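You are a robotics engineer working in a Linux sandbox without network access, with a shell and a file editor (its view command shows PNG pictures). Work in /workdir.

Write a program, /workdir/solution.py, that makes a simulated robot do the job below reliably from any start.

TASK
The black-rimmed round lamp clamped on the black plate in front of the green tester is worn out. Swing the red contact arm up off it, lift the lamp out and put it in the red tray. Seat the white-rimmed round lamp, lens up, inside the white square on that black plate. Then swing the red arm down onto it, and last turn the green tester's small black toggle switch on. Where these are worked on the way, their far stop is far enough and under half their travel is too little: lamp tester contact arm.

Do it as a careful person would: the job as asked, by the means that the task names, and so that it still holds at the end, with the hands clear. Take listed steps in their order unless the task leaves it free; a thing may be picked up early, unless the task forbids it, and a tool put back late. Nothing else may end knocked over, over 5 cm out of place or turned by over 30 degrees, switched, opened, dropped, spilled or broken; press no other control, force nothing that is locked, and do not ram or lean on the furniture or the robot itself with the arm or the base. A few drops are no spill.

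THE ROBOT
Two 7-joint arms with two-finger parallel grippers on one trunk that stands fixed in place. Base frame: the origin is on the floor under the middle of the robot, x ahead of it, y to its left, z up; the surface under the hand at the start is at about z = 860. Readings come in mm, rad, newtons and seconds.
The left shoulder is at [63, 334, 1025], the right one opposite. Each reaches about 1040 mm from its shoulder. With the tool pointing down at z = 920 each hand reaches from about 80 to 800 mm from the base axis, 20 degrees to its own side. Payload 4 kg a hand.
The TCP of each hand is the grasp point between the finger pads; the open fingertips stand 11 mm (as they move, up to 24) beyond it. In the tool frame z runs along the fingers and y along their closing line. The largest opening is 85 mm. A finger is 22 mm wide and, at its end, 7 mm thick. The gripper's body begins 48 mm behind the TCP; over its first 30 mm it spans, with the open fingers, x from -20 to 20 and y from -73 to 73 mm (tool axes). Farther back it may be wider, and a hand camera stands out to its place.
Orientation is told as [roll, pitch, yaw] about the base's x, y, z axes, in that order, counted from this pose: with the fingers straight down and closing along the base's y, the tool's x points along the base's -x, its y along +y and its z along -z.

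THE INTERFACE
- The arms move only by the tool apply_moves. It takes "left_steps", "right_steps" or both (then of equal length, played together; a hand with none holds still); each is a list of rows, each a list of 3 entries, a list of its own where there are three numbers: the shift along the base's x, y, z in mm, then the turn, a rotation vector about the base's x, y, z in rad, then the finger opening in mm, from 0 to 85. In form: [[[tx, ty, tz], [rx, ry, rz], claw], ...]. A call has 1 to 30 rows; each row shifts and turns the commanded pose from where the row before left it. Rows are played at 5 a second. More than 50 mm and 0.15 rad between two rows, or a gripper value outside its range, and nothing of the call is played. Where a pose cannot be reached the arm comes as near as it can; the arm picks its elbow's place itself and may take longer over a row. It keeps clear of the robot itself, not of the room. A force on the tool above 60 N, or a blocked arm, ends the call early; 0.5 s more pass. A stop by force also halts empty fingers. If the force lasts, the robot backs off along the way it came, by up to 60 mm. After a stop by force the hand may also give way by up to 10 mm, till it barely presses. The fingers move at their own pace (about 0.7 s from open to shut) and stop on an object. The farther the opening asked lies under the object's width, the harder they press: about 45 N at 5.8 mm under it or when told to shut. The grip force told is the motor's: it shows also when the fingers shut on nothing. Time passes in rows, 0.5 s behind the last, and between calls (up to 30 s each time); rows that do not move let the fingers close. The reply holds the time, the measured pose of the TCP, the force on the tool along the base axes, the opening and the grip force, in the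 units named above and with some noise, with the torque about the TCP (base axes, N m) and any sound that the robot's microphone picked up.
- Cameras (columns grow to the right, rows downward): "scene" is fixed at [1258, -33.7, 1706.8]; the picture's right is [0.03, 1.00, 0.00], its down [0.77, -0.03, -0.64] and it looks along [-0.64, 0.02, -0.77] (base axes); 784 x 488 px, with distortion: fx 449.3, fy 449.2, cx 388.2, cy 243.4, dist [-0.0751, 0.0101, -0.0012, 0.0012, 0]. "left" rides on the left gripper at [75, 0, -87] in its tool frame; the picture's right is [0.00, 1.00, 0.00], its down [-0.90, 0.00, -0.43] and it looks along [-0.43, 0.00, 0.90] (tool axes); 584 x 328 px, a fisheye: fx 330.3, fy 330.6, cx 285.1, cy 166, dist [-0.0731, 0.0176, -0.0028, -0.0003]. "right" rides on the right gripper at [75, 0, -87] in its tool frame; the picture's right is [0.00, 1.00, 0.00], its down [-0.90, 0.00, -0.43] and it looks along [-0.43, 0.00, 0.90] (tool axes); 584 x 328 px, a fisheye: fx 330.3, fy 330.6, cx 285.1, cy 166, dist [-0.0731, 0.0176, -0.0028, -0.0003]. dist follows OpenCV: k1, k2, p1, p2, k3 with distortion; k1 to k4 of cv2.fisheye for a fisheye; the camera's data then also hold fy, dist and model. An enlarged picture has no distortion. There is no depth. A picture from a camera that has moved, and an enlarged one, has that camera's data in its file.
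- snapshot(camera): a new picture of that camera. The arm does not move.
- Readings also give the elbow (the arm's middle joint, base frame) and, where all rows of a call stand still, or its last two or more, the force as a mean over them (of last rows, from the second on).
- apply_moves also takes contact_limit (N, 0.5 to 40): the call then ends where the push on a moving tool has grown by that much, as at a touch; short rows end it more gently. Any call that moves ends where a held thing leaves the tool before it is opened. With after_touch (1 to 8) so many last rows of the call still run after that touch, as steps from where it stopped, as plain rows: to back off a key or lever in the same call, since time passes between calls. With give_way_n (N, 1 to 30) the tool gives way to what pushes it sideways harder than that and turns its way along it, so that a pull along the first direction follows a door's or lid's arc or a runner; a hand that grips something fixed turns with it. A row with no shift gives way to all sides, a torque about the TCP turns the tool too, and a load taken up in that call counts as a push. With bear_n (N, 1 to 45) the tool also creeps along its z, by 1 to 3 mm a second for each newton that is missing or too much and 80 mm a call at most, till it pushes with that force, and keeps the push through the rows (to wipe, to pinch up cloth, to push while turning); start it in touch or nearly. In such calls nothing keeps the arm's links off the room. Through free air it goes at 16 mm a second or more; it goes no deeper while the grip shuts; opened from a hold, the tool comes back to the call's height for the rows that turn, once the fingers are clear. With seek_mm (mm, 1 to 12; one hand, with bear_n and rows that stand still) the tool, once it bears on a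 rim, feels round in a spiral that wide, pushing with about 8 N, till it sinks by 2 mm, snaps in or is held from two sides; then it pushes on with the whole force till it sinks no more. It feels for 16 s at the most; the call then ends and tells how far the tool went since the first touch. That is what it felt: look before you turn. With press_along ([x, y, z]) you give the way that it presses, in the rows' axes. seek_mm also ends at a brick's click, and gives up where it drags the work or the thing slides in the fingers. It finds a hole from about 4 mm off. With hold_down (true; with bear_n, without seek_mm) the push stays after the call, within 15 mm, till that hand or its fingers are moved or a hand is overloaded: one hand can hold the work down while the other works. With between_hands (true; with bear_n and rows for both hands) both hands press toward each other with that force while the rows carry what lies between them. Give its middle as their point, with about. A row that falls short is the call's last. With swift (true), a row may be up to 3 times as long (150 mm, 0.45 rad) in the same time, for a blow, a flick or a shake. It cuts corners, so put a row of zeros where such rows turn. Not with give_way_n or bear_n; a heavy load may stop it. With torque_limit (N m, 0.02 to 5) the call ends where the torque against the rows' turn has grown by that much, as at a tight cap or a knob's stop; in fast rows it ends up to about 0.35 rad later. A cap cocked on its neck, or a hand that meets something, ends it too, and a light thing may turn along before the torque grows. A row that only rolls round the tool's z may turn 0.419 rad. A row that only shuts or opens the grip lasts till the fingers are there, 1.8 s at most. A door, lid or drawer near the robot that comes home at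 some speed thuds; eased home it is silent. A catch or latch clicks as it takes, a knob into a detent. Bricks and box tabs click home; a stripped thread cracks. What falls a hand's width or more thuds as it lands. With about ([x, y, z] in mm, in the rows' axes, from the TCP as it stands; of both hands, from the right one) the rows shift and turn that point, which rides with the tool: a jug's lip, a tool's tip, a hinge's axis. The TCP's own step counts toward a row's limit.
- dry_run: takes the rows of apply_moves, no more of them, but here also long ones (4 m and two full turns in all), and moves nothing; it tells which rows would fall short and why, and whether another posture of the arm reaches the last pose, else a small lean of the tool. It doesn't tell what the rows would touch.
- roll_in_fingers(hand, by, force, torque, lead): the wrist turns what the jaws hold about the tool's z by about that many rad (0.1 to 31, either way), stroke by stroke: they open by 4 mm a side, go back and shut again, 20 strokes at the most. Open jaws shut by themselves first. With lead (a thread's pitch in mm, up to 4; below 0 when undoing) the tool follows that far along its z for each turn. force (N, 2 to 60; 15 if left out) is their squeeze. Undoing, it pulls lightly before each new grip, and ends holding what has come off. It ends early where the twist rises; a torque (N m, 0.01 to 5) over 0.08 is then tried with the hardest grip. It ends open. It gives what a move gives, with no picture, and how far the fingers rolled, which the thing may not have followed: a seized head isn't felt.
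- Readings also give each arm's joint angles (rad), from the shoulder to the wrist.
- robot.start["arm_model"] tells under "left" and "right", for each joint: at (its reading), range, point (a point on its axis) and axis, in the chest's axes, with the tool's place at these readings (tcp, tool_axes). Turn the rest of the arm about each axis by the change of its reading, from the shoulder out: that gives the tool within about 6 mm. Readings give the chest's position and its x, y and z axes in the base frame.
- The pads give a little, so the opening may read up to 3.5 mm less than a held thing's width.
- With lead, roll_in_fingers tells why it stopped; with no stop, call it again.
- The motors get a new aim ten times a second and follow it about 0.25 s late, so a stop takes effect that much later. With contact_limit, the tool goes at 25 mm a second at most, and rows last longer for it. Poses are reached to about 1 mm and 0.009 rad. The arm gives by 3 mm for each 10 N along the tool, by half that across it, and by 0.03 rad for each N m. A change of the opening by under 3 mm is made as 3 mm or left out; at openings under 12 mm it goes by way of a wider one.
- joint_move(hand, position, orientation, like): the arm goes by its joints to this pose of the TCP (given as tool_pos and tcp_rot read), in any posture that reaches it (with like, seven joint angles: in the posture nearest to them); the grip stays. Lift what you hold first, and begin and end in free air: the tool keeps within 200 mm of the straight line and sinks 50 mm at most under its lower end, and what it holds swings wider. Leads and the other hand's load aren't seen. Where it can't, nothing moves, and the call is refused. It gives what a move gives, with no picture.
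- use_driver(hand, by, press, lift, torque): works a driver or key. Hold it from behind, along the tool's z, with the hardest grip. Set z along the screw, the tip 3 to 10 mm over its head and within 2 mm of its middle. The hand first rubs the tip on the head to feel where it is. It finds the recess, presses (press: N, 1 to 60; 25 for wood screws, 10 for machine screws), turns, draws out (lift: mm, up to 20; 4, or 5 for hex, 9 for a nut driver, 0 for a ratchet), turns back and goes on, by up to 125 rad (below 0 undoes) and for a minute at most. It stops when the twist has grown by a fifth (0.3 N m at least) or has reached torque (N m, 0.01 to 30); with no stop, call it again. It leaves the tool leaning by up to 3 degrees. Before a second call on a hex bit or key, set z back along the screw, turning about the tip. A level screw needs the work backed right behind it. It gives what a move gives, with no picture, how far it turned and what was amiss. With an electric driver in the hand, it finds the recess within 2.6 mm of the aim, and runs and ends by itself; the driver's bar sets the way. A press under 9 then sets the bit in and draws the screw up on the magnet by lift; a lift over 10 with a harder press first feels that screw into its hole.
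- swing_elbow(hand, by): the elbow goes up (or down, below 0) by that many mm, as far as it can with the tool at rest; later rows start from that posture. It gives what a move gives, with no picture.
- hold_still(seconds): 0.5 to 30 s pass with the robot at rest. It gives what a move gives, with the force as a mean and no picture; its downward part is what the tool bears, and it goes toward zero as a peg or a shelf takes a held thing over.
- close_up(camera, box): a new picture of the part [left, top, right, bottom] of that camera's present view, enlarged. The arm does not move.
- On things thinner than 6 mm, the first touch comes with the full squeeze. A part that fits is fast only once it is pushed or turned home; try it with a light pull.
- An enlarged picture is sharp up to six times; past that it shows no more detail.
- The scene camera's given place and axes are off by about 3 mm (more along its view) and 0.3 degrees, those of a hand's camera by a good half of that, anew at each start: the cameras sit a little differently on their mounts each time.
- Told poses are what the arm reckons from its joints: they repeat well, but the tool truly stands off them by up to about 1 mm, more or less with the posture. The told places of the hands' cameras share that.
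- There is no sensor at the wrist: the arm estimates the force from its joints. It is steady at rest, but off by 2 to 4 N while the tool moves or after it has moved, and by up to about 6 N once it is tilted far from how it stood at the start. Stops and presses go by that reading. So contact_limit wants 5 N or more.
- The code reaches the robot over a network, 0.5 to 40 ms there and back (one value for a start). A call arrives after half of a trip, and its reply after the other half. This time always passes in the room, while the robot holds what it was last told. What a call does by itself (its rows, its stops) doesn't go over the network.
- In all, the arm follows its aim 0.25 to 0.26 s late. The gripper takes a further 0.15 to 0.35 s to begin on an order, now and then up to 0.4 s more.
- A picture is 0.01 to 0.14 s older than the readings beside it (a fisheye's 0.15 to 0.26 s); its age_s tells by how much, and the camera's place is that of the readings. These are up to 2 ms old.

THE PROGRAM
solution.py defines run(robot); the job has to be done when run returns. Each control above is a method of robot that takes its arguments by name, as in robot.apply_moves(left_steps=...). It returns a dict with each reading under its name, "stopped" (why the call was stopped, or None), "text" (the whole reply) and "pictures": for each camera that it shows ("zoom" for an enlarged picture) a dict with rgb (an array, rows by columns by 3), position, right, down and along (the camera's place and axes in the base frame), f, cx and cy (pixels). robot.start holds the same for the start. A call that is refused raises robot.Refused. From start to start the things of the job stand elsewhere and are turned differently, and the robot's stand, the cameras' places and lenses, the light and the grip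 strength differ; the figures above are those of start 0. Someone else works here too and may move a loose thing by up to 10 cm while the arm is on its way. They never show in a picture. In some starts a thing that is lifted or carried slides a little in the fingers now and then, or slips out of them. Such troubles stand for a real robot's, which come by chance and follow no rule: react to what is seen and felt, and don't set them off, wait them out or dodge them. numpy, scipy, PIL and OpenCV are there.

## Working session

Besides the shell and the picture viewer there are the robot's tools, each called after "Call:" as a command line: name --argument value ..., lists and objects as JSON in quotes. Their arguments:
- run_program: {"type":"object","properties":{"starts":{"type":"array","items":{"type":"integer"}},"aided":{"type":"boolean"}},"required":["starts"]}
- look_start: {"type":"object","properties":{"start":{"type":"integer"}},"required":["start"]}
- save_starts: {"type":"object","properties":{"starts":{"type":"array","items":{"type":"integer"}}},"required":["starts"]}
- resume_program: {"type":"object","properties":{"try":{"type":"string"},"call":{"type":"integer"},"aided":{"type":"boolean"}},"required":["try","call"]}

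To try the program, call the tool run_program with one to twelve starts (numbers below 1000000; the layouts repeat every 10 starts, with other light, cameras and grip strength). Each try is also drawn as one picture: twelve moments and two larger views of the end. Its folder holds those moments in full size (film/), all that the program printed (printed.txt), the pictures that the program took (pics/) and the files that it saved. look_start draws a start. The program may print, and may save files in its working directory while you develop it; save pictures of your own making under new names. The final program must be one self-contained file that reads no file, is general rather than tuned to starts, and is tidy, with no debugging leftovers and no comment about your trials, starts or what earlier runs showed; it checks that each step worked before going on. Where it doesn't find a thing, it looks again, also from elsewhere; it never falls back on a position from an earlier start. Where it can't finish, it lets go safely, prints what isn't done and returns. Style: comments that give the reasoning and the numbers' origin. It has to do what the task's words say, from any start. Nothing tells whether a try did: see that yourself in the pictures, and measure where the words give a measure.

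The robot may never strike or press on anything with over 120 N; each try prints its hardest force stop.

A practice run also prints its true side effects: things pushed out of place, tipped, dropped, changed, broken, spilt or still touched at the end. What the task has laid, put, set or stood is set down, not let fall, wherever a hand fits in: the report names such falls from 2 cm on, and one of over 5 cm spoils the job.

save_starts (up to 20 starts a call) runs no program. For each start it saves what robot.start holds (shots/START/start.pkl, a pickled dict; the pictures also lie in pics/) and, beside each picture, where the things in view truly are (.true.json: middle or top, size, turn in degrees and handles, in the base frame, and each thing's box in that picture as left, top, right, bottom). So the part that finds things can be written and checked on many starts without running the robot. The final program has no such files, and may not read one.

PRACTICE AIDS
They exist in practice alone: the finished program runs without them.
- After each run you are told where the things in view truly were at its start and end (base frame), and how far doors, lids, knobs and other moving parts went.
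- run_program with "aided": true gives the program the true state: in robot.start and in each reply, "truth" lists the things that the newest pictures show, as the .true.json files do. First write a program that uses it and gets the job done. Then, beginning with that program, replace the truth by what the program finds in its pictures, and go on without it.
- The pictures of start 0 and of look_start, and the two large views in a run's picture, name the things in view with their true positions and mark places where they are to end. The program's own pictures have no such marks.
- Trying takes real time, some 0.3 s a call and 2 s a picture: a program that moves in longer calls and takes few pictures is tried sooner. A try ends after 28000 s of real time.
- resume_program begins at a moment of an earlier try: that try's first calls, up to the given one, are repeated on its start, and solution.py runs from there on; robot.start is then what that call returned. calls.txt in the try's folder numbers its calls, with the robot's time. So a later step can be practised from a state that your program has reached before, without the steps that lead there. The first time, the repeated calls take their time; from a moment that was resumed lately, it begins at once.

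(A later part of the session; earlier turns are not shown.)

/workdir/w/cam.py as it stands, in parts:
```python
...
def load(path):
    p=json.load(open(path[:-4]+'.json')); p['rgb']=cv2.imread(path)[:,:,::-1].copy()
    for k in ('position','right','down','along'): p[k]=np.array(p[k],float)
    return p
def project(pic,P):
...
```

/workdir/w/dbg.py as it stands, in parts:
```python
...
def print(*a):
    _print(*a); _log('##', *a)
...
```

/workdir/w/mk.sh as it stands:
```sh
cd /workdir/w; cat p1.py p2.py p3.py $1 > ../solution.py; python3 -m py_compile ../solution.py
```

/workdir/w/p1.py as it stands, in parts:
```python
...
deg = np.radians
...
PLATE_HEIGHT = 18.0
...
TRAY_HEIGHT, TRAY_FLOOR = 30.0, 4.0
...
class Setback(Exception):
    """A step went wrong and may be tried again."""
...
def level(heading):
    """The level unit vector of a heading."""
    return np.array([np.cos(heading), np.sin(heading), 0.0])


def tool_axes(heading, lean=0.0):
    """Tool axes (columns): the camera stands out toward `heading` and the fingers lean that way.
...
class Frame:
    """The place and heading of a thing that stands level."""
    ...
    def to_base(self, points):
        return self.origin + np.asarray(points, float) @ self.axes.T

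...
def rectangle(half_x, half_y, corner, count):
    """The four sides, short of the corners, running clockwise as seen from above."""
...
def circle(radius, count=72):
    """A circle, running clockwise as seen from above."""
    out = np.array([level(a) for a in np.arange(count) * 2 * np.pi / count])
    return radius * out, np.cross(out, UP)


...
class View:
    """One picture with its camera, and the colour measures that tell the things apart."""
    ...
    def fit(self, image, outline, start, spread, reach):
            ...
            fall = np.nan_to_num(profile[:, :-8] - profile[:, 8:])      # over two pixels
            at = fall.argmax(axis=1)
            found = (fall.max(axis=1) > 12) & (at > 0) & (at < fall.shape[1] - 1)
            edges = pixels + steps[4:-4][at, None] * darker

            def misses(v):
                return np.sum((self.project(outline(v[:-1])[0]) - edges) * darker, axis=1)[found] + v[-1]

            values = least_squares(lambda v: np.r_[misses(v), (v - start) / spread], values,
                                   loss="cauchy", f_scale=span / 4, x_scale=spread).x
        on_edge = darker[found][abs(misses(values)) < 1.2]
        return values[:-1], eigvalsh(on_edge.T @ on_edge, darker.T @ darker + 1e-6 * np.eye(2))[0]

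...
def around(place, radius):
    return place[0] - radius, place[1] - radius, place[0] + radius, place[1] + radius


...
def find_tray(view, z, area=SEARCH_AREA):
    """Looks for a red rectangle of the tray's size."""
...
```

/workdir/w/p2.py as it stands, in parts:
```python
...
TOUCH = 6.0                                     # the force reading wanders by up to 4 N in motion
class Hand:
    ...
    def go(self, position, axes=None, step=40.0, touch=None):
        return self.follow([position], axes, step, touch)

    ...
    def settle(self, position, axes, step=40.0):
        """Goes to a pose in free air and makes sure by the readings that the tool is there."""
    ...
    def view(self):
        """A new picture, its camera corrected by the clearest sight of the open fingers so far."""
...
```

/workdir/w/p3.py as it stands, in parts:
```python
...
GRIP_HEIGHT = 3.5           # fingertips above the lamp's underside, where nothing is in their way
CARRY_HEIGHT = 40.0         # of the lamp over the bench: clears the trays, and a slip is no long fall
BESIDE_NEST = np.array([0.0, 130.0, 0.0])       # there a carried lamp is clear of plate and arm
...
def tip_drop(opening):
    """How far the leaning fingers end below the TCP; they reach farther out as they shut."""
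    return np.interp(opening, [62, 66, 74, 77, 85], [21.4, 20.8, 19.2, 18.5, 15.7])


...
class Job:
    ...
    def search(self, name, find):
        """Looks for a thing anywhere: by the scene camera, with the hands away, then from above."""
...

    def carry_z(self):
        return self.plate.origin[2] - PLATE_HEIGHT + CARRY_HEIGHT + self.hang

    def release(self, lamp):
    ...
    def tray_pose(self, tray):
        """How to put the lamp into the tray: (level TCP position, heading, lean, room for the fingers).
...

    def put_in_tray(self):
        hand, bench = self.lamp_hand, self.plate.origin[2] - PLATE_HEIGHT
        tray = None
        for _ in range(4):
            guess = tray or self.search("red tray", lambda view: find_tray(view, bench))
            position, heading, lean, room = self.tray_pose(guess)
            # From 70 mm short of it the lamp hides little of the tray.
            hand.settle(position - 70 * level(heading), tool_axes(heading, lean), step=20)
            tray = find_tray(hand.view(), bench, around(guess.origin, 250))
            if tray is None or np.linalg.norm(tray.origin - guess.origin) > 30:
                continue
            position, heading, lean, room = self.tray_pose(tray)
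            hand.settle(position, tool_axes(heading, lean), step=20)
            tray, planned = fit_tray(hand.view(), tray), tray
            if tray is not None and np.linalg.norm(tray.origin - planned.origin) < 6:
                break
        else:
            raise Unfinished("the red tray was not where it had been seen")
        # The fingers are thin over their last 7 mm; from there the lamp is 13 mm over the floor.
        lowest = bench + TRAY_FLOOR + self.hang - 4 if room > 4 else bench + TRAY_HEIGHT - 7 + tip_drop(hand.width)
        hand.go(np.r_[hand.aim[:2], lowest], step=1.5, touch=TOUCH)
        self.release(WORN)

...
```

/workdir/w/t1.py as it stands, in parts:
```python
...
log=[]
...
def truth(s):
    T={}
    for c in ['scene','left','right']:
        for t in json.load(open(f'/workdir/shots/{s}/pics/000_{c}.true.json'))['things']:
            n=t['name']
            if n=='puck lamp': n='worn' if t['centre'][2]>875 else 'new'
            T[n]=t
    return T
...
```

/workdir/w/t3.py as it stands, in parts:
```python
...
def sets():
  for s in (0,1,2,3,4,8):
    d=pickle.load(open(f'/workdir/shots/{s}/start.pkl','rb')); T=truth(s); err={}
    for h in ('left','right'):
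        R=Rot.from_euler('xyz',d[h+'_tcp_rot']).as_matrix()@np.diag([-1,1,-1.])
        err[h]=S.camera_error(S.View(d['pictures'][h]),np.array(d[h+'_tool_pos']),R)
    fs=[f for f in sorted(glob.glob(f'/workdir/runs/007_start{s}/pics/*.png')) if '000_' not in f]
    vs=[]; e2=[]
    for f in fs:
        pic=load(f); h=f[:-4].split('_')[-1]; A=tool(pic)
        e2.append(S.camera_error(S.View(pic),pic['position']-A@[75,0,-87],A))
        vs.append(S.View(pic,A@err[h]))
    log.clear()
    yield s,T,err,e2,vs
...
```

```bash
cd /workdir; python3 - <<'E'
p=open('w/p1.py').read()
old=p[p.index("            values = least_squares(lambda v"):p.index("        on_edge =")]
p=p.replace(old,'''            def costs(v):       # Cauchy's loss, so that foreign edges hardly pull
                miss, scale = misses(v), span / 4
                return np.r_[scale * np.sign(miss) * np.sqrt(np.log1p((miss / scale) ** 2)), (v - start) / spread]

            values = least_squares(costs, values, x_scale=spread).x
''')
open('w/p1.py','w').write(p)
E
sed -i 's/np.array(d\[h+._tool_pos.\]),R)$/&[0]/' w/t3.py; sed -i "s/e2.append(S.camera_error(S.View(pic),pic\['position'\]-A@\[75,0,-87\],A))/e2.append(S.camera_error(S.View(pic),pic['position']-A@[75,0,-87],A)[0])/" w/t3.py;  python3 w/t1.py $(seq 0 19); python3 w/t3.py
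```

```text
0 P [-1.7 -2.   0.3  0.4] [0.94] new [-4.1 -0.2  1.2] [1.0] worn [-3.  -2.3 -0.4] [1.0] T [ 0.4 -1.6  3.3  0.6] [1.0] 0.66 0.81 2.5
1 P [-12.    5.5   0.1  -0.1] [0.88] new [-12.2   5.5   1.1] [0.7] worn [-15.6   4.8  -1.7] [0.93] T [ 0.3  2.5  1.6 -0.1] [0.5] 0.73 0.74 2.5
2 P [-0.8 -5.3  0.4 -0.1] [0.92] new [-1.1 -4.2  1.7] [0.91] worn [-2.2 -4.2 -0.4] [0.95] T [-0.1 -5.1  0.4 -0.1] [1.0] 1.0 0.56 2.5
3 P [0.5 1.5 0.6 0.3] [0.92] new [-0.8  1.3  0.7] [1.0] worn [-0.8 -0.2 -0.1] [1.0] T [ 3.9  3.9  5.  -0.4] [1.0] 0.81 0.81 2.5
4 P [ 5.3 -1.8 -1.  -0.2] [0.92] new [ 5.7 -1.4  0.8] [0.7] worn [ 5.  -1.6  0.2] [0.82] T [ 7.1 -6.7  4.1 -0. ] [1.0] 1.0 0.87 2.5
5 P [ 0.2  1.6  0.7 -0. ] [0.9] new [0.3 2.1 0.6] [1.0] worn [-0.1  0.5  0. ] [0.95] T [ 2.6  1.9  2.  -0.2] [1.0] 0.61 0.94 2.6
6 P [-6.4 -1.6 -0.6 -0. ] [0.94] new [-7.8 -1.5  0.8] [1.0] worn [-8.3 -2.6 -1.6] [1.0] T [ 1.2  1.6  1.6 -0.2] [0.48] 0.87 0.81 2.6
7 P [-0.6 -1.3 -0.9  0.2] [0.94] new [-1.8 -1.3  0.7] [1.0] worn [-2.1 -1.8 -1.3] [1.0] T [ 0.1 -1.1  1.1  0.5] [0.5] 0.76 0.81 2.6
8 P [-3.5 -0.3  0.1  0. ] [0.92] new [-4.8 -0.3  1. ] [1.0] worn [-4.1 -1.5 -0.4] [1.0] T [-0.9  1.3  2.6 -0.2] [1.0] 1.0 0.94 2.8
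9 P [ 0.6  3.6 -1.   0.2] [0.98] new [-0.7  3.9  0.7] [0.73] worn [-0.2  3.6 -1.3] [1.0] T [1.8 2.3 1.  0.1] [0.63] 1.0 0.76 2.7
10 P [ 2.8 -2.4 -1.6  0.1] [0.92] new [ 1.4 -2.2  0.9] [1.0] worn [ 1.3 -3.1 -1.9] [0.87] T [10.9 -4.2  1.5  0.8] [0.48] 1.0 0.81 2.6
11 P [ 1.5  3.1 -0.2  0.2] [0.88] new [-0.8  4.   0.6] [0.81] worn [-0.   2.2 -1. ] [1.0] T [4.9 4.2 4.3 0.4] [1.0] 0.61 0.87 2.6
12 P [ 5.5 -6.  -3.3  0.2] [0.88] new [ 6.4 -7.1  1.3] [0.87] worn [ 5.8 -6.1 -1.3] [1.0] T [ 5.5 -9.7  0.5  0.3] [0.87] 0.75 0.87 2.6
13 P [ 4.8  0.5 -0.7 -0.1] [0.86] new [ 5.2 -0.2  0.5] [1.0] worn [ 4.8 -0.4 -0.3] [0.89] T [ 5.6 -0.5  1.7 -0.5] [1.0] 0.81 0.81 2.4
14 P [-2.3 -8.7  1.5 -0. ] [0.92] new [-3.7 -9.4  0.8] [1.0] worn [ -4.3 -11.1  -0.5] [1.0] T [ 1.8 -2.8  2.4  0.2] [0.5] 1.0 0.62 2.5
15 P [-5.3 -0.1  0.4  0. ] [0.96] new [-5.1  0.4  1. ] [1.0] worn [-6.1 -1.5 -0.5] [1.0] T [-2.   1.2  2.8 -0.1] [1.0] 1.0 0.75 2.5
16 P [ 2.9  4.8 -1.1 -0.2] [0.92] new [3.8 4.8 0.6] [1.0] worn [ 2.3  5.1 -0.3] [0.85] T [ 4.6  1.5  1.5 -0.6] [0.93] 0.73 0.74 2.5
17 P [-2.1 -6.8  0.1  0. ] [0.9] new [-2.6 -6.7  0.6] [1.0] worn [-2.1 -7.3  0.4] [0.9] T [-1.9 -6.   2.1  0.5] [1.0] 0.81 0.95 2.6
18 P [-4.3  3.4 -0.8  0.1] [0.9] new [-4.9  2.5  0.8] [1.0] worn [-4.1  2.6 -0.4] [0.9] T [-5.1  3.1  1.5 -0. ] [1.0] 0.94 0.87 2.5
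19 P [-7.7 -2.3 -0.   0.1] [0.94] new [-9.5 -0.6  0.9] [0.97] worn [-9.5 -2.3 -1.1] [1.0] T [-4.5 -1.2  2.4  0.1] [0.65] 1.0 0.62 2.5
0 [ 0.2  0.1 -0.5] [ 4.9  2.6 -5. ] | [ 1.   2.5 -0.1] [ 1.3  2.5 -0.1] [ 1.4  2.5 -0.2] [ 1.4  2.5 -0.2] [ 1.4  2.5 -0.2] [ 1.3  2.5 -0.1] [ 1.3  2.5 -0.2]
   P [-1.2  1.5 -0.5  0.1] w [-1.5  1.4 -0.4] 2.0 P [ 1.1 -1.3  1.2  0.1] w [ 1.  -1.3  2.2] P [ 0.2 -0.8  0.7  0.1] w [ 0.3 -0.9  0.4] [0.92, 0.82, 0.9, 0.76, 0.9, 0.76]
   n [ 0.5 -0.   3.2] n [ 0.6 -0.5  0.3] T [ 0.8 -0.3  2.4  0.6] T [ 0.3 -0.6  0.6  0.6] [1.0, 0.97, 1.0, 1.0]
1 [-0.4  0.8 -2.1] [ 5.   2.2 -8.1] | [-0.3  1.1  1.9] [-0.4  0.8  1.7] [-0.3  0.7  1.6] [-0.4  0.7  1.7] [-0.4  0.7  1.7] [-0.5  0.7  1.7] [-0.4  0.7  1.7]
   P [ 2.  -1.7 -0.8 -0.1] w [ 1.5 -1.8 -1.3] 1.0 P [ 0.3 -1.1 -0.  -0.1] w [ 0.4 -1.6  0.6] P [-0.2 -1.5  0.1  0.1] w [-0.2 -1.5  0.3] [0.92, 0.82, 0.87, 0.76, 0.9, 0.76]
   n [ 0.6 -0.1  2.2] n [ 0.8 -0.8 -0. ] T [ 0.8 -0.6  1.2  0.3] T [ 0.7 -1.1  0.3  0.4] [1.0, 0.97, 1.0, 0.93]
2 [ 1.8 -1.   1. ] [ 5.2  1.7 -4.7] | [-1.1  0.2  2.6] [-1.4  0.5  2.1] [-1.4  0.5  2.1] [-1.4  0.5  2.1] [-1.4  0.5  2. ] [-1.5  0.5  2.1] [-1.4  0.5  2.1]
   P [ 3.6  0.7 -0.8 -0. ] w [ 3.4  0.7 -0.2] 3.0 P [ 1.5 -0.5  0.2 -0. ] w [ 1.6 -0.9  1. ] P [ 1.  -0.6 -0.4 -0. ] w [ 1.  -0.8 -0.1] [0.92, 0.82, 0.87, 0.76, 0.9, 0.76]
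   n [2.  0.8 2.6] n [ 1.7  0.2 -0. ] T [ 2.   1.   0.7 -0. ] T [ 1.6  0.4  0.8 -0. ] [1.0, 0.97, 1.0, 0.83]
3 [-1.8  0.7  2.9] [ 3.4  2.1 -2.3] | [0.4 0.8 2. ] [ 0.7 -0.1  1.6] [ 0.8 -0.1  1.5] [ 0.7 -0.   1.7] [ 0.7 -0.1  1.5] [ 0.7 -0.1  1.6] [ 0.7 -0.1  1.6]
   P [ 0.4 -2.3 -0.5 -0.2] w [ 0.4 -2.3  0.3] 2.0 P [-2.1 -2.2 -1.1 -0.2] w [-2.  -2.3  0.2] P [-2.  -1.8 -0.9 -0.2] w [-1.9 -1.9 -0.5] [0.92, 0.81, 0.87, 0.76, 0.9, 0.78]
   n [-1.3 -2.2  1. ] n [-0.8 -2.2 -1.4] T [-1.2 -2.9  0.4 -0.3] T [-0.8 -3.  -0.5 -0.3] [1.0, 1.0, 1.0, 1.0]
4 [-2.7  0.3  0.7] [ 2.2  2.6 -3.9] | [-0.9 -0.5  0.2] [-0.4 -0.7 -0.2] [-0.3 -0.7 -0.4] [-0.5 -0.7 -0.2] [-0.4 -0.7 -0.3] [-0.5 -0.7 -0.2] [-0.5 -0.7 -0.1]
   P [-1.6 -0.  -1.4  0.1] w [-1.8  0.  -0.6] 3.0 P [ 0.7 -0.3 -0.2 -0.1] w [ 0.8 -0.5  1.2] P [ 0.2  0.  -0.   0. ] w [ 0.2 -0.2  0.4] [0.92, 0.81, 0.87, 0.76, 0.9, 0.78]
   n [0.6 0.4 2.6] n [ 0.4 -0.3 -0.4] T [0.  0.1 1.5 0. ] T [ 0.1 -0.2  0.7  0.1] [0.92, 1.0, 1.0, 1.0]
8 [1.1 1.4 1. ] [ 4.5  3.1 -2.1] | [ 0.4 -0.4  0.2] [ 0.7 -0.3 -0.4] [ 0.7 -0.4 -0.5] [ 0.7 -0.3 -0.4] [ 0.7 -0.3 -0.4] [ 0.7 -0.4 -0.4] [ 0.7 -0.3 -0.5]
   P [-1.7  0.2 -2.7 -0. ] w [-1.8  0.2 -2. ] 1.0 P [ 0.3 -0.5  0.2 -0.1] w [ 0.3 -0.7  1. ] P [ 0.3 -0.3 -0.2 -0.1] w [ 0.3 -0.6 -0.4] [0.92, 0.82, 0.87, 0.76, 0.9, 0.76]
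   n [0.7 0.5 3.1] n [ 0.8 -0.1 -0.2] T [ 0.7  0.2  1.5 -0.2] T [ 0.6 -0.3  1.2 -0.3] [0.97, 1.0, 1.0, 0.98]
```

```bash
cd /workdir; python3 - <<'E'
p=open('w/p3.py').read()
old=p[p.index("    def put_in_tray(self):"):p.index("        # The fingers are thin over their last 7 mm")]
p=p.replace(old,'''    def put_in_tray(self):
        hand, tray = self.lamp_hand, None
        for _ in range(5):
            guess = tray or self.search("red tray", lambda view: find_tray(view, self.bench_z()))
            position, heading, lean, room = self.tray_pose(guess)
            hand.settle(position, tool_axes(heading, lean), step=20)
            tray = find_tray(hand.view(), self.bench_z(), around(guess.origin, 250))
            if tray is not None and np.linalg.norm((tray.origin - guess.origin)[:2]) < 3:
                break
        else:
            hand.go(hand.aim - 130 * level(heading), step=20)       # where the lamp can be set down
            raise Setback("the red tray was not where it had been seen")
''')
p=p.replace('''        lowest = bench + TRAY_FLOOR + self.hang - 4 if room > 4 else bench + TRAY_HEIGHT - 7 + tip_drop(hand.width)
        hand.go(np.r_[hand.aim[:2], lowest], step=1.5, touch=TOUCH)''','''        lowest = TRAY_FLOOR + self.hang - 4 if room > 4 else TRAY_HEIGHT - 7 + tip_drop(hand.width)
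        hand.go(np.r_[hand.aim[:2], self.bench_z() + lowest], step=1.5, touch=TOUCH)''')
p=p.replace('''    def carry_z(self):
        return self.plate.origin[2] - PLATE_HEIGHT + CARRY_HEIGHT + self.hang
''','''    def bench_z(self):
        return self.nest.origin[2] - PLATE_HEIGHT

    def carry_z(self):
        return self.bench_z() + CARRY_HEIGHT + self.hang
''')
p=p.replace("CARRY_HEIGHT = 40.0 ","CARRY_HEIGHT = 43.0 ")
open('w/p3.py','w').write(p)
E
sh w/mk.sh dbg.py; sed -n '/^    def pick/,$p' runs/011_start7/log.txt; grep -n -B12 -A14 'Trying again' runs/011_start7/log.txt | cut -c1-150
```

```text
82-60 seat_new>locate>look_at>settle>rest l [ 542.2  168.  1030.1] [-19.1  40. ] F [ 0.  -0.6 -0.7] w 85.2 0.0   
83-61 carry_out>seat_new>locate>look_at>view snapshot {'camera': 'left'}
84-    camera_error (array([-0.5,  1.4, -0.2]), np.float64(0.999999936810243))
85-    fit_lamp [610.2 145.2 862.7]
86-62 carry_out>seat_new>pick>go l [ 518.3  177.6 1029.4] [-19.1  40.1] F [ 0.1  0.4 -0.1] w 85.2 0.2   
87-63 seat_new>pick>settle>go l [607.9 148.1 918.4] [-19.  40.] F [-2.5 -0.1 -0.3] w 85.2 0.0   
88-64 carry_out>seat_new>pick>settle>rest l [607.  147.8 918.7] [-19.1  40. ] F [-2.5  0.2  0.6] w 85.2 0.1   
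89-65 seat_new>pick>settle>go l [607.4 145.8 917.7] [-19.   39.8] F [-2.5 -1.   0.2] w 85.2 0.1   
90-66 carry_out>seat_new>pick>settle>rest l [607.3 145.9 917.8] [-19.   39.8] F [-2.3 -0.8  0.1] w 85.2 0.1   
91-67 carry_out>seat_new>pick>view snapshot {'camera': 'left'}
92-    camera_error (array([-0.8,  1.4, -0.8]), np.float64(0.99999993681281))
93-    fit_lamp None
94:## Trying again: the white-rimmed lamp has been moved.
95-68 carry_out>let_go>rest l [607.3 145.9 917.7] [-19.   39.8] F [-2.2 -0.9  0.1] w 85.2 0.1   
96-69 carry_out>let_go>go l [606.7 145.9 933.6] [-19.1  39.8] F [-1.2  0.8  0.5] w 85.2 0.0   
97-70 carry_out>let_go>rise>go l [ 529.9  172.6 1030.1] [-19.   39.9] F [-1.8 -0.8  1.3] w 85.2 0.0   
98-71 locate>look_at>settle>go l [ 539.8  168.8 1029.9] [-19.1  39.8] F [-0.5  2.5  0.6] w 85.2 0.0   
99-72 seat_new>locate>look_at>settle>rest l [ 539.8  168.9 1030. ] [-19.1  39.8] F [-0.5  2.6  0.7] w 85.2 0.0   
100-73 carry_out>seat_new>locate>look_at>view snapshot {'camera': 'left'}
101-    camera_error (array([-0.9,  1.3, -0.4]), np.float64(0.9999999368035302))
102-    fit_lamp [620.3  89.5 864.4]
103-74 locate>look_at>settle>go l [ 552.3  118.1 1029.1] [-23.8  39.7] F [-2.1 -0.3  0.1] w 85.2 0.1   
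104-75 seat_new>locate>look_at>settle>rest l [ 552.   118.4 1029.5] [-23.7  39.8] F [-1.7 -0.1 -0.5] w 85.2 0.1   
105-76 locate>look_at>settle>go l [ 553.   119.5 1030.7] [-23.8  40.1] F [-1.3  0.9 -0.7] w 85.2 0.0   
106-77 seat_new>locate>look_at>settle>rest l [ 553.1  119.6 1030.7] [-23.8  40.1] F [-1.3  0.8 -0.6] w 85.2 0.1   
107-78 carry_out>seat_new>locate>look_at>view snapshot {'camera': 'left'}
108-    camera_error (array([-0.6,  1.6, -0.6]), np.float64(0.9999999367842899))
```

Call:
run_program --starts '[6,9,10,11,12,13]'

```text
start 6: the program ran to its end; ended at 180 s after 109 calls; force stops 0; side effects: none; picture: runs/012_start6/film.png
truly, at the start (base frame, mm): lamp tester contact arm middle [486.0, -125.0, 911.0], turned to 88.0 degrees (shut 0.0, open 88.0); puck lamp middle [540.0, -125.0, 883.0], turned 180.0 degrees; reject tray middle [847.0, 144.0, 875.0], turned 23.0 degrees; puck lamp middle [587.0, 74.0, 865.0], turned 170.0 degrees; lamp tester nest top [540.0, -125.0, 878.0], turned 180.0 degrees; lamp tester switch middle [590.0, -200.0, 923.0], turned to -25.0 degrees (shut -25.0, open 25.0); pass tray middle [370.0, 101.0, 875.0], turned 180.0 degrees; lamp tester dial middle [444.0, -204.0, 920.0], turned to 0.0 degrees (shut 0.0, open 180.0); fuse middle [770.0, 33.0, 862.0], turned 172.0 degrees; fuse middle [830.0, 21.0, 862.0], turned -166.0 degrees; fuse test key middle [780.0, -175.0, 927.0], slid to -0.0 (shut 0.0, open 5.0)
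truly, at the end (base frame, mm): lamp tester contact arm middle [486.0, -125.0, 911.0], turned to 88.0 degrees (shut 0.0, open 88.0); puck lamp middle [847.0, 145.0, 869.0], turned -128.0 degrees; reject tray middle [847.0, 144.0, 875.0], turned 23.0 degrees; puck lamp middle [541.0, -125.0, 883.0], turned 106.0 degrees; lamp tester nest top [540.0, -125.0, 878.0], turned 180.0 degrees; lamp tester switch middle [590.0, -200.0, 937.0], turned to 25.0 degrees (shut -25.0, open 25.0); lamp tester dial middle [444.0, -204.0, 920.0], turned to 0.0 degrees (shut 0.0, open 180.0); pass tray middle [370.0, 101.0, 875.0], turned 180.0 degrees; fuse test key middle [780.0, -175.0, 927.0], slid to -0.0 (shut 0.0, open 5.0)
truly, parts that move: lamp tester contact arm turns from 0 (shut) to 88 (open) degrees: 88 at the start, -0 to 88 on the way, 88 at the end; lamp tester switch turns from -25 (shut) to 25 (open) degrees: -25 at the start, -25 to 25 on the way, 25 at the end; lamp tester dial turns from 0 (shut) to 180 (open) degrees: 0 at the start, 0 to 0 on the way, 0 at the end; fuse test key slides from 0 (shut) to 5 (open) mm: -0 at the start, -0 to -0 on the way, -0 at the end; hot air dial turns from 0 (shut) to 140 (open) degrees: 0 at the start, 0 to 0 on the way, 0 at the end
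The job is done.

start 9: the program ran to its end; ended at 214 s after 140 calls; force stops 0; side effects: none; picture: runs/012_start9/film.png
truly, at the start (base frame, mm): lamp tester contact arm middle [536.0, -125.0, 911.0], turned to 88.0 degrees (shut 0.0, open 88.0); puck lamp middle [590.0, -125.0, 883.0], turned 180.0 degrees; reject tray middle [908.0, 52.0, 875.0], turned 75.0 degrees; puck lamp middle [612.0, 72.0, 865.0], turned -8.0 degrees; lamp tester nest top [590.0, -125.0, 878.0], turned 180.0 degrees; lamp tester switch middle [640.0, -200.0, 923.0], turned to -25.0 degrees (shut -25.0, open 25.0); lamp tester dial middle [494.0, -204.0, 920.0], turned to 0.0 degrees (shut 0.0, open 180.0); pass tray middle [420.0, 8.0, 875.0], turned 180.0 degrees
truly, at the end (base frame, mm): lamp tester contact arm middle [536.0, -125.0, 911.0], turned to 88.0 degrees (shut 0.0, open 88.0); puck lamp middle [909.0, 54.0, 869.0], turned -108.0 degrees; reject tray middle [908.0, 52.0, 875.0], turned 75.0 degrees; puck lamp middle [590.0, -127.0, 883.0], turned -74.0 degrees; lamp tester nest top [590.0, -125.0, 878.0], turned 180.0 degrees; lamp tester switch middle [640.0, -200.0, 937.0], turned to 25.0 degrees (shut -25.0, open 25.0); lamp tester dial middle [494.0, -204.0, 920.0], turned to 0.0 degrees (shut 0.0, open 180.0); pass tray middle [420.0, 8.0, 875.0], turned 180.0 degrees; fuse test key middle [830.0, -175.0, 927.0], slid to -0.0 (shut 0.0, open 5.0)
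truly, parts that move: lamp tester contact arm turns from 0 (shut) to 88 (open) degrees: 88 at the start, -0 to 88 on the way, 88 at the end; lamp tester switch turns from -25 (shut) to 25 (open) degrees: -25 at the start, -25 to 25 on the way, 25 at the end; lamp tester dial turns from 0 (shut) to 180 (open) degrees: 0 at the start, 0 to 0 on the way, 0 at the end; fuse test key slides from 0 (shut) to 5 (open) mm: -0 at the start, -0 to -0 on the way, -0 at the end; hot air dial turns from 0 (shut) to 140 (open) degrees: 0 at the start, 0 to 0 on the way, 0 at the end
Trying again: the left hand does not reach [ 186.  274. 1030.].
Trying again: the lamp slipped out of the fingers.
The job is done.

start 10: the program ran to its end; ended at 193 s after 131 calls; force stops 0; side effects: puck lamp was let fall 3 cm into its place; picture: runs/012_start10/film.png
truly, at the start (base frame, mm): lamp tester contact arm middle [536.0, -175.0, 911.0], turned to 88.0 degrees (shut 0.0, open 88.0); puck lamp middle [590.0, -175.0, 883.0], turned -180.0 degrees; reject tray middle [931.0, 94.0, 875.0], turned -20.0 degrees; puck lamp middle [616.0, 64.0, 865.0], turned 3.0 degrees; lamp tester nest top [590.0, -175.0, 878.0], turned -180.0 degrees; lamp tester switch middle [640.0, -250.0, 923.0], turned to -25.0 degrees (shut -25.0, open 25.0); lamp tester dial middle [494.0, -254.0, 920.0], turned to 0.0 degrees (shut 0.0, open 180.0); pass tray middle [420.0, 53.0, 875.0], turned -180.0 degrees
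truly, at the end (base frame, mm): lamp tester contact arm middle [536.0, -175.0, 911.0], turned to 88.0 degrees (shut 0.0, open 88.0); puck lamp middle [899.0, 99.0, 869.0], turned -103.0 degrees; reject tray middle [931.0, 94.0, 875.0], turned -20.0 degrees; puck lamp middle [590.0, -176.0, 883.0], turned -61.0 degrees; lamp tester nest top [590.0, -175.0, 878.0], turned -180.0 degrees; lamp tester switch middle [640.0, -250.0, 937.0], turned to 25.0 degrees (shut -25.0, open 25.0); lamp tester dial middle [494.0, -254.0, 920.0], turned to 0.0 degrees (shut 0.0, open 180.0); pass tray middle [420.0, 53.0, 875.0], turned -180.0 degrees; fuse test key middle [830.0, -225.0, 927.0], slid to -0.0 (shut 0.0, open 5.0)
truly, parts that move: lamp tester contact arm turns from 0 (shut) to 88 (open) degrees: 88 at the start, -0 to 88 on the way, 88 at the end; lamp tester switch turns from -25 (shut) to 25 (open) degrees: -25 at the start, -25 to 25 on the way, 25 at the end; lamp tester dial turns from 0 (shut) to 180 (open) degrees: 0 at the start, 0 to 0 on the way, 0 at the end; fuse test key slides from 0 (shut) to 5 (open) mm: -0 at the start, -0 to -0 on the way, -0 at the end; hot air dial turns from 0 (shut) to 140 (open) degrees: 0 at the start, 0 to 0 on the way, 0 at the end
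Trying again: the lamp slipped out of the fingers.
The job is done.

start 11: the program ran to its end; ended at 248 s after 179 calls; force stops 0; side effects: none; picture: runs/012_start11/film.png
truly, at the start (base frame, mm): lamp tester contact arm middle [536.0, -125.0, 911.0], turned to 88.0 degrees (shut 0.0, open 88.0); puck lamp middle [590.0, -125.0, 883.0], turned 180.0 degrees; reject tray middle [924.0, 39.0, 875.0], turned 169.0 degrees; puck lamp middle [672.0, 28.0, 865.0], turned 137.0 degrees; lamp tester nest top [590.0, -125.0, 878.0], turned 180.0 degrees; lamp tester switch middle [640.0, -200.0, 923.0], turned to -25.0 degrees (shut -25.0, open 25.0); lamp tester dial middle [494.0, -204.0, 920.0], turned to 0.0 degrees (shut 0.0, open 180.0); pass tray middle [420.0, 4.0, 875.0], turned 180.0 degrees
truly, at the end (base frame, mm): lamp tester contact arm middle [536.0, -125.0, 911.0], turned to 88.0 degrees (shut 0.0, open 88.0); puck lamp middle [910.0, 44.0, 869.0], turned -109.0 degrees; reject tray middle [924.0, 39.0, 875.0], turned 169.0 degrees; puck lamp middle [590.0, -125.0, 883.0], turned 74.0 degrees; lamp tester nest top [590.0, -125.0, 878.0], turned 180.0 degrees; lamp tester switch middle [640.0, -200.0, 937.0], turned to 25.0 degrees (shut -25.0, open 25.0); lamp tester dial middle [494.0, -204.0, 920.0], turned to 0.0 degrees (shut 0.0, open 180.0); pass tray middle [420.0, 4.0, 875.0], turned 180.0 degrees; fuse test key middle [830.0, -175.0, 927.0], slid to -0.0 (shut 0.0, open 5.0)
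truly, parts that move: lamp tester contact arm turns from 0 (shut) to 88 (open) degrees: 88 at the start, -0 to 88 on the way, 88 at the end; lamp tester switch turns from -25 (shut) to 25 (open) degrees: -25 at the start, -25 to 25 on the way, 25 at the end; lamp tester dial turns from 0 (shut) to 180 (open) degrees: 0 at the start, 0 to 0 on the way, 0 at the end; fuse test key slides from 0 (shut) to 5 (open) mm: -0 at the start, -0 to -0 on the way, -0 at the end; hot air dial turns from 0 (shut) to 140 (open) degrees: 0 at the start, 0 to 0 on the way, 0 at the end
Trying again: the red tray was not where it had been seen.
Trying again: the white-rimmed lamp has been moved.
The job is done.

start 12: the program ran to its end; ended at 200 s after 132 calls; force stops 0; side effects: none; picture: runs/012_start12/film.png
truly, at the start (base frame, mm): lamp tester contact arm middle [486.0, -75.0, 911.0], turned to 88.0 degrees (shut 0.0, open 88.0); puck lamp middle [540.0, -75.0, 883.0], turned -180.0 degrees; reject tray middle [810.0, 258.0, 875.0], turned -177.0 degrees; puck lamp middle [602.0, 53.0, 865.0], turned 167.0 degrees; lamp tester nest top [540.0, -75.0, 878.0], turned -180.0 degrees; lamp tester switch middle [590.0, -150.0, 923.0], turned to -25.0 degrees (shut -25.0, open 25.0); lamp tester dial middle [444.0, -154.0, 920.0], turned to 0.0 degrees (shut 0.0, open 180.0); pass tray middle [370.0, 218.0, 875.0], turned -180.0 degrees; fuse middle [770.0, 150.0, 862.0], turned 172.0 degrees; fuse test key middle [780.0, -125.0, 927.0], slid to -0.0 (shut 0.0, open 5.0); fuse middle [830.0, 138.0, 862.0], turned -165.0 degrees
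truly, at the end (base frame, mm): lamp tester contact arm middle [486.0, -75.0, 911.0], turned to 88.0 degrees (shut 0.0, open 88.0); puck lamp middle [812.0, 257.0, 869.0], turned -150.0 degrees; reject tray middle [810.0, 258.0, 875.0], turned -177.0 degrees; puck lamp middle [540.0, -74.0, 883.0], turned 106.0 degrees; lamp tester nest top [540.0, -75.0, 878.0], turned -180.0 degrees; lamp tester switch middle [590.0, -150.0, 937.0], turned to 25.0 degrees (shut -25.0, open 25.0); lamp tester dial middle [444.0, -154.0, 920.0], turned to 0.0 degrees (shut 0.0, open 180.0); pass tray middle [370.0, 218.0, 875.0], turned -180.0 degrees; fuse test key middle [780.0, -125.0, 927.0], slid to -0.0 (shut 0.0, open 5.0); fuse middle [770.0, 150.0, 862.0], turned 172.0 degrees
truly, parts that move: lamp tester contact arm turns from 0 (shut) to 88 (open) degrees: 88 at the start, -0 to 88 on the way, 88 at the end; lamp tester switch turns from -25 (shut) to 25 (open) degrees: -25 at the start, -25 to 25 on the way, 25 at the end; lamp tester dial turns from 0 (shut) to 180 (open) degrees: 0 at the start, 0 to 0 on the way, 0 at the end; fuse test key slides from 0 (shut) to 5 (open) mm: -0 at the start, -0 to -0 on the way, -0 at the end
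Trying again: the white-rimmed lamp has been moved.
The job is done.

start 13: the program ran to its end; ended at 203 s after 137 calls; force stops 0; side effects: none; picture: runs/012_start13/film.png
truly, at the start (base frame, mm): lamp tester contact arm middle [486.0, -75.0, 911.0], turned to 88.0 degrees (shut 0.0, open 88.0); puck lamp middle [540.0, -75.0, 883.0], turned 180.0 degrees; reject tray middle [743.0, 196.0, 875.0], turned -147.0 degrees; puck lamp middle [582.0, 153.0, 865.0], turned -5.0 degrees; lamp tester nest top [540.0, -75.0, 878.0], turned 180.0 degrees; lamp tester switch middle [590.0, -150.0, 923.0], turned to -25.0 degrees (shut -25.0, open 25.0); pass tray middle [370.0, 142.0, 875.0], turned 180.0 degrees; lamp tester dial middle [444.0, -154.0, 920.0], turned to 0.0 degrees (shut 0.0, open 180.0); fuse middle [770.0, 74.0, 862.0], turned 172.0 degrees
truly, at the end (base frame, mm): lamp tester contact arm middle [486.0, -75.0, 911.0], turned to 88.0 degrees (shut 0.0, open 88.0); puck lamp middle [743.0, 196.0, 869.0], turned -122.0 degrees; reject tray middle [743.0, 196.0, 875.0], turned -147.0 degrees; puck lamp middle [541.0, -75.0, 883.0], turned -76.0 degrees; lamp tester nest top [540.0, -75.0, 878.0], turned 180.0 degrees; lamp tester switch middle [590.0, -150.0, 937.0], turned to 25.0 degrees (shut -25.0, open 25.0); lamp tester dial middle [444.0, -154.0, 920.0], turned to 0.0 degrees (shut 0.0, open 180.0); pass tray middle [370.0, 142.0, 875.0], turned 180.0 degrees; fuse test key middle [780.0, -125.0, 927.0], slid to -0.0 (shut 0.0, open 5.0)
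truly, parts that move: lamp tester contact arm turns from 0 (shut) to 88 (open) degrees: 88 at the start, -0 to 88 on the way, 88 at the end; lamp tester switch turns from -25 (shut) to 25 (open) degrees: -25 at the start, -25 to 25 on the way, 25 at the end; lamp tester dial turns from 0 (shut) to 180 (open) degrees: 0 at the start, 0 to 0 on the way, 0 at the end; fuse test key slides from 0 (shut) to 5 (open) mm: -0 at the start, -0 to -0 on the way, -0 at the end; hinge drawer slides from 0 (shut) to 357 (open) mm: 0 at the start, 0 to 0 on the way, 0 at the end
Trying again: the lamp slipped out of the fingers.
The job is done.
```

```bash
cd /workdir; f(){ sed 's/carry_out>//; s/STOP row/STOP/' runs/$1/log.txt | grep -v camera_error | grep -B$2 -A$3 'Trying again' | sed -E 's/^([0-9]+) .*>([a-z_]+>[a-z_]+) /\1 \2 /' | cut -c1-150; }; f 012_start9 16 12; echo; f 012_start10 10 8; echo;  f 012_start11 42 3 | head -60
```

```text
48 rise>go l [ 817.    84.9 1028. ] [-18.1  39.9] F [-1.2  3.   2.5] w 85.1 0.1   
49 settle>go l [ 836.5   77.2 1029.5] [-18.1  40. ] F [1.1 2.3 0. ] w 85.1 0.1   
50 settle>rest l [ 836.5   77.3 1029.4] [-18.1  40. ] F [1.1 2.3 0. ] w 85.1 0.1   
51 settle>go l [ 836.7   78.3 1030.3] [-18.7  39.9] F [0.2 2.8 0.2] w 85.1 0.1   
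52 settle>rest l [ 836.7   78.3 1030.6] [-18.6  40. ] F [0.1 2.5 0.2] w 85.1 0.1   
53 look_at>view snapshot {'camera': 'left'}
    fit_lamp [910.8  54.1 864.9]
    fit_tray [909.   51.9 861.9  74.9]
54 locate>search snapshot {'camera': 'scene'}
    fit_lamp None
    fit_lamp None
    fit_lamp [252.1 242.3 865.6]
55 settle>go l [ 190.3  272.4 1030.5] [-26.   40.3] F [0.4 3.8 1.2] w 85.1 0.1  ["left hand out of reach, approached as far as the arm can: row 17 (ro
56 settle>rest l [ 190.5  272.2 1030.5] [-26.  40.] F [0.2 4.  1. ] w 85.1 0.1   
57 settle>go l [ 189.4  272.3 1030.6] [-26.   40.1] F [-0.3  4.8  0.8] w 85.1 0.1  ["left hand out of reach, approached as far as the arm can: row 1 (
58 settle>rest l [ 189.4  272.2 1030.6] [-26.  40.] F [-0.2  4.8  0.7] w 85.1 0.0   
## Trying again: the left hand does not reach [ 186.  274. 1030.].
59 locate>search snapshot {'camera': 'scene'}
    fit_lamp [617.1  74.3 864.9]
60 settle>go l [ 550.6  105.1 1029.2] [-24.7  39.9] F [0.3 2.7 0.7] w 85.1 0.1   
61 settle>rest l [ 550.7  105.1 1028.9] [-24.8  40. ] F [0.4 2.2 0. ] w 85.1 0.0   
62 settle>go l [ 550.8  105.7 1030. ] [-25.1  40.1] F [-0.9  2.2  1.5] w 85.1 0.0   
63 settle>rest l [ 550.8  105.6 1030. ] [-25.3  40.1] F [-0.9  2.2  1.5] w 85.1 0.1   
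64 look_at>view snapshot {'camera': 'left'}
    fit_lamp [612.9  72.2 863.1]
65 pick>go l [ 525.6  114.9 1029.9] [-25.8  40. ] F [-0.1  2.4  1.8] w 85.1 0.1   
66 settle>go l [609.8  75.3 919.2] [-25.7  40. ] F [0.7 3.5 0.2] w 85.1 0.0   
67 settle>rest l [609.6  75.6 918.8] [-25.8  40.1] F [ 0.4  3.5 -0.1] w 85.1 0.1   
68 settle>go l [609.7  73.  918.7] [-25.2  39.9] F [-0.6  3.8  0.2] w 85.1 0.1   
69 settle>rest l [609.6  73.  918.9] [-25.2  39.9] F [0.  4.1 0.9] w 85.1 0.1   
70 pick>view snapshot {'camera': 'left'}
    fit_lamp [612.6  71.8 859.8]
71 settle>go l [609.8  73.3 895. ] [-25.2  39.9] F [ 0.3  2.8 -0.5] w 77.1 0.0   
72 settle>rest l [609.6  72.8 895.3] [-25.2  39.9] F [ 0.3  2.7 -0.6] w 77.1 0.0   
73 pick>go l [609.9  72.8 877.8] [-25.1  40.2] F [0.5 3.3 2.4] w 77.1 0.0 STOP 22 (left hand): the force on the tool changed by as much as   
74 pick>go l [609.4  72.9 884.5] [-25.2  40.2] F [0.8 1.6 1.5] w 77.1 0.0   
75 pick>rest l [609.5  72.8 884.7] [-25.2  39.7] F [0.5 1.8 0.8] w 62.1 42.9   
76 pick>go l [609.7  72.9 911.3] [-25.2  39.7] F [0.2 2.4 0.3] w 50.6 0.0 STOP 6 (left hand): the held thing left the tool; the commanded p  
77 pick>go hold_still {'seconds': 0.5}
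## Trying again: the lamp slipped out of the fingers.
78 let_go>rest l [609.8  72.9 911.4] [-25.2  39.7] F [-0.5  2.2  0. ] w 62.4 0.1   
79 let_go>go l [609.9  73.2 927.1] [-25.2  39.7] F [0.2 3.2 0.2] w 62.4 0.0   
80 rise>go l [ 531.   110.7 1030.7] [-25.2  39.8] F [-0.2  2.3  2. ] w 62.4 0.1   
81 settle>go l [ 546.1  104.2 1030.3] [-25.2  39.7] F [1.5 2.3 0.9] w 85.1 0.0   
82 settle>rest l [ 546.1  104.2 1030.4] [-25.2  39.7] F [1.6 2.4 0.8] w 85.1 0.1   
83 look_at>view snapshot {'camera': 'left'}
    fit_lamp [613.6  73.1 863. ]
84 pick>go l [ 525.6  114.1 1030.3] [-25.2  39.8] F [1.3 2.6 0.7] w 85.1 0.1   
85 settle>go l [610.2  74.9 918.9] [-25.2  39.7] F [1.1 1.9 1.7] w 85.1 0.0   
86 settle>rest l [610.2  74.9 919. ] [-25.2  39.7] F [1.  1.9 1.5] w 85.1 0.0   
87 pick>view snapshot {'camera': 'left'}
    fit_lamp [613.7  72.2 859.7]

    fit_tray None
    fit_tray [941.9  89.7 861.5 161. ]
60 settle>go l [929.7  93.8 929.8] [-15.6  40.2] F [1.3 2.1 0.3] w 60.1 32.7   
61 settle>rest l [929.7  93.8 929.8] [-15.6  40.2] F [1.4 2.  0.3] w 60.1 32.9   
62 put_in_tray>view snapshot {'camera': 'left'}
    fit_tray None
    fit_tray None
    fit_tray None
63 put_in_tray>go l [861.1 112.1 930.7] [-15.6  40.4] F [0.8 1.9 1.7] w 50.4 0.1 STOP 4 (left hand): the held thing left the tool; the commanded p  
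64 put_in_tray>go hold_still {'seconds': 0.5}
## Trying again: the lamp slipped out of the fingers.
65 let_go>rest l [861.2 112.  931.1] [-15.6  40.4] F [0.3 1.1 1.3] w 62.3 0.0   
66 let_go>go l [860.9 111.9 945.8] [-15.6  40.4] F [-0.1  2.   1. ] w 62.3 0.0   
67 rise>go l [ 792.5  130.8 1030.4] [-15.7  40.5] F [1.  2.5 1.5] w 62.3 0.0   
68 settle>go l [ 589.5 -105.4 1029.8] [-89.9  40.2] F [1.5 1.2 0.8] w 85.3 0.0   
69 settle>rest l [ 589.8 -105.2 1029.8] [-89.9  40.3] F [1.1 1.3 0.6] w 85.3 0.1   
70 look_at>view snapshot {'camera': 'left'}
    fit_lamp None
    fit_lamp None

43 put_in_tray>search snapshot {'camera': 'scene'}
    fit_tray [929.1  43.2 864.5 169.4]
44 settle>go l [915.3  47.  930.3] [-18.5  39.9] F [ 0.3  0.9 -1.3] w 60.8 38.3   
45 settle>rest l [915.   47.  930.3] [-18.5  40. ] F [ 0.8  0.3 -1.6] w 60.8 38.0   
46 settle>go l [915.8  45.8 928.9] [-18.5  39.7] F [ 0.4  0.  -1.2] w 60.8 37.5   
47 settle>rest l [915.8  45.6 929.7] [-18.5  39.7] F [ 0.3  0.  -1.3] w 60.8 38.4   
48 put_in_tray>view snapshot {'camera': 'left'}
    fit_tray None
    fit_tray None
    fit_tray None
49 put_in_tray>search snapshot {'camera': 'scene'}
    fit_tray None
    fit_tray [928.7  43.  863.3 169.3]
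50 settle>go l [915.8  45.7 929.5] [-18.5  39.7] F [ 0.4  0.  -1.3] w 60.8 37.9   
51 settle>rest l [915.8  45.7 929.5] [-18.5  39.7] F [ 0.4  0.  -1.3] w 60.8 37.8   
52 put_in_tray>view snapshot {'camera': 'left'}
    fit_tray [923.9  37.7 860.7 169.4]
53 settle>go l [910.4  40.6 930.1] [-19.   39.7] F [ 1.2  0.  -1.3] w 60.8 37.9   
54 settle>rest l [910.4  40.7 929.5] [-19.   39.7] F [ 1.3 -0.2 -1.4] w 60.8 38.1   
55 put_in_tray>view snapshot {'camera': 'left'}
    fit_tray None
    fit_tray None
    fit_tray None
56 put_in_tray>search snapshot {'camera': 'scene'}
    fit_tray None
    fit_tray [928.8  43.  863.3 169.2]
57 settle>go l [915.6  45.3 930.1] [-19.   39.8] F [0.9 0.1 0. ] w 60.8 37.8   
58 settle>rest l [915.7  45.8 929.3] [-19.   39.7] F [ 1.3 -0.2  0.4] w 60.8 37.8   
59 put_in_tray>view snapshot {'camera': 'left'}
    fit_tray None
    fit_tray None
    fit_tray None
60 put_in_tray>search snapshot {'camera': 'scene'}
    fit_tray None
    fit_tray [928.7  43.  863.4 169.3]
61 settle>go l [915.7  45.8 929.4] [-19.   39.7] F [ 1.3 -0.3  0.4] w 60.5 37.7   
62 settle>rest l [915.7  45.8 929.4] [-19.   39.7] F [ 1.3 -0.3  0.5] w 60.5 37.9   
63 put_in_tray>view snapshot {'camera': 'left'}
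    fit_tray None
    fit_tray None
    fit_tray None
64 put_in_tray>go l [792.4  87.3 929.6] [-19.   39.8] F [ 0.5 -0.7 -0.3] w 60.5 38.1   
## Trying again: the red tray was not where it had been seen.
65 let_go>go l [793.   86.8 889.3] [-19.   39.8] F [1.2 0.  0.2] w 60.5 37.7 STOP 25 (left hand): the force on the tool changed by as much as   
66 let_go>rest l [792.9  86.8 889.1] [-19.   39.8] F [ 0.9  0.  -0.8] w 73.2 0.0   
67 let_go>go l [792.4  87.2 904.5] [-19.   39.8] F [ 1.3 -0.8 -1.3] w 73.2 0.0   
--
80 settle>go l [795.8  85.4 895.7] [-19.   39.9] F [ 1.1 -0.4  0. ] w 77.2 0.1   
81 settle>rest l [795.8  84.9 896.4] [-19.   39.9] F [ 1.1 -0.5  0. ] w 77.2 0.0   
82 pick>go l [796.2  84.7 877.2] [-19.1  40.1] F [-1.   0.   4.6] w 77.5 1.6   
83 pick>go l [796.   85.5 883.6] [-19.   39.9] F [ 0.7 -1.2 -1.6] w 77.2 0.1   
84 pick>rest l [796.2  85.4 884.6] [-19.   39.9] F [ 0.8 -1.2 -0.4] w 63.5 42.8   
85 pick>go l [796.   85.  925.9] [-19.   39.9] F [-0.2  0.6 -1.4] w 63.5 42.5   
86 put_in_tray>search snapshot {'camera': 'scene'}
    fit_tray [929.   43.2 864.5 169.4]
87 settle>go l [915.7  46.3 926.7] [-18.9  39.8] F [ 0.4 -0.4 -0.8] w 63.5 42.8   
88 settle>rest l [915.6  45.8 926.2] [-19.   39.9] F [ 1.  -0.7 -0.9] w 63.5 42.6   
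89 settle>go l [916.   46.3 927.3] [-18.4  39.9] F [ 1.2 -0.5 -1.1] w 63.5 42.3   
90 settle>rest l [916.   46.4 927.4] [-18.5  39.9] F [ 1.3 -0.5 -1. ] w 63.5 43.0   
91 put_in_tray>view snapshot {'camera': 'left'}
```

```bash
cd /workdir; cat > w/t9.py <<'E'
from t1 import *
from cam import load
import cv2, glob
ims=[]
for d in sys.argv[1:]:
    s=int(d.split('start')[1])%10; T=truth(s)['reject tray']; c=np.array(T['centre'])
    for f in sorted(glob.glob(f'/workdir/runs/{d}/pics/*left.png')):
        v=S.View(load(f))
        if np.linalg.norm(v.eye[:2]-c[:2])<130 and v.eye[2]<1080:
            y=S.find_tray(v,860,S.around(c,250)); print(f[14:],(v.eye-c),y and y.origin+[0,0,15]-c,log); log.clear()
            if y is None:
                im=cv2.imread(f); F=S.Frame(c[0],c[1],860,S.deg(T['yaw']))
                for u in v.project(F.to_base(S.rectangle(*S.TRAY_OUTER,16,20)[0]+[0,0,30])): cv2.circle(im,tuple(u.round().astype(int)),1,(255,255,0),-1)
                ims.append(im)
if ims: cv2.imwrite('/workdir/w/a.png',np.vstack([np.hstack((ims+ims)[:2]),np.hstack((ims+ims)[-2:])]))
E
python3 w/t9.py 012_start10 012_start11 012_start6 012_start9 012_start12 012_start13
```

```text
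012_start10/pics/058_left.png [ -0.8  -1.1 170.2] None [0.0, 0.0, 0.03]
012_start10/pics/062_left.png [ -0.8  -1.2 170.1] None [0.0, 0.02, 0.03]
012_start10/pics/066_left.png [ -0.8  -1.2 170.1] None [0.0, 0.0, 0.02]
012_start10/pics/070_left.png [ -0.8  -1.2 170.1] None [0.0, 0.0, 0.03]
012_start10/pics/074_left.png [ -0.8  -1.2 170.1] None [0.0, 0.0, 0.03]
012_start11/pics/060_left.png [ -6.3   5.5 169.6] [ 0.7 -1.  -2.3] [0.5]
012_start11/pics/064_left.png [ -6.3   5.5 169.5] [ 0.6 -1.1 -2.2] [0.5]
012_start11/pics/068_left.png [-11.7   0.4 169.5] [ 0.5 -1.  -2.6] [0.5]
012_start11/pics/072_left.png [ -6.4   5.2 169.5] [ 0.7 -1.2 -2.1] [0.5]
012_start11/pics/076_left.png [ -6.4   5.2 169.5] [ 0.8 -1.2 -2.1] [0.5]
012_start11/pics/109_left.png [ -6.5   6.3 167.5] [ 0.7 -0.7 -2. ] [0.49]
012_start11/pics/113_left.png [-11.1   1.3 167.5] [ 0.5 -0.9 -2.4] [0.5]
012_start6/pics/054_left.png [ -2.4   3.9 170.3] [1.3 0.6 1.9] [0.58]
012_start9/pics/055_left.png [ -0.5   2.3 170. ] [ 0.9 -1.1 -3. ] [0.5]
012_start12/pics/063_left.png [  4.5  -6.8 170.5] [-1.2  1.3 -1.4] [0.5]
012_start12/pics/066_left.png [ -0.7   2.4 170.1] [-1.4  1.1 -1.7] [0.58]
012_start13/pics/078_left.png [  3.2   0.3 170. ] [ 1.5 -0.8  2.1] [0.58]
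012_start13/pics/084_left.png [ -2.8   0.5 169.9] [ 1.5 -0.8  1.8] [0.58]
```

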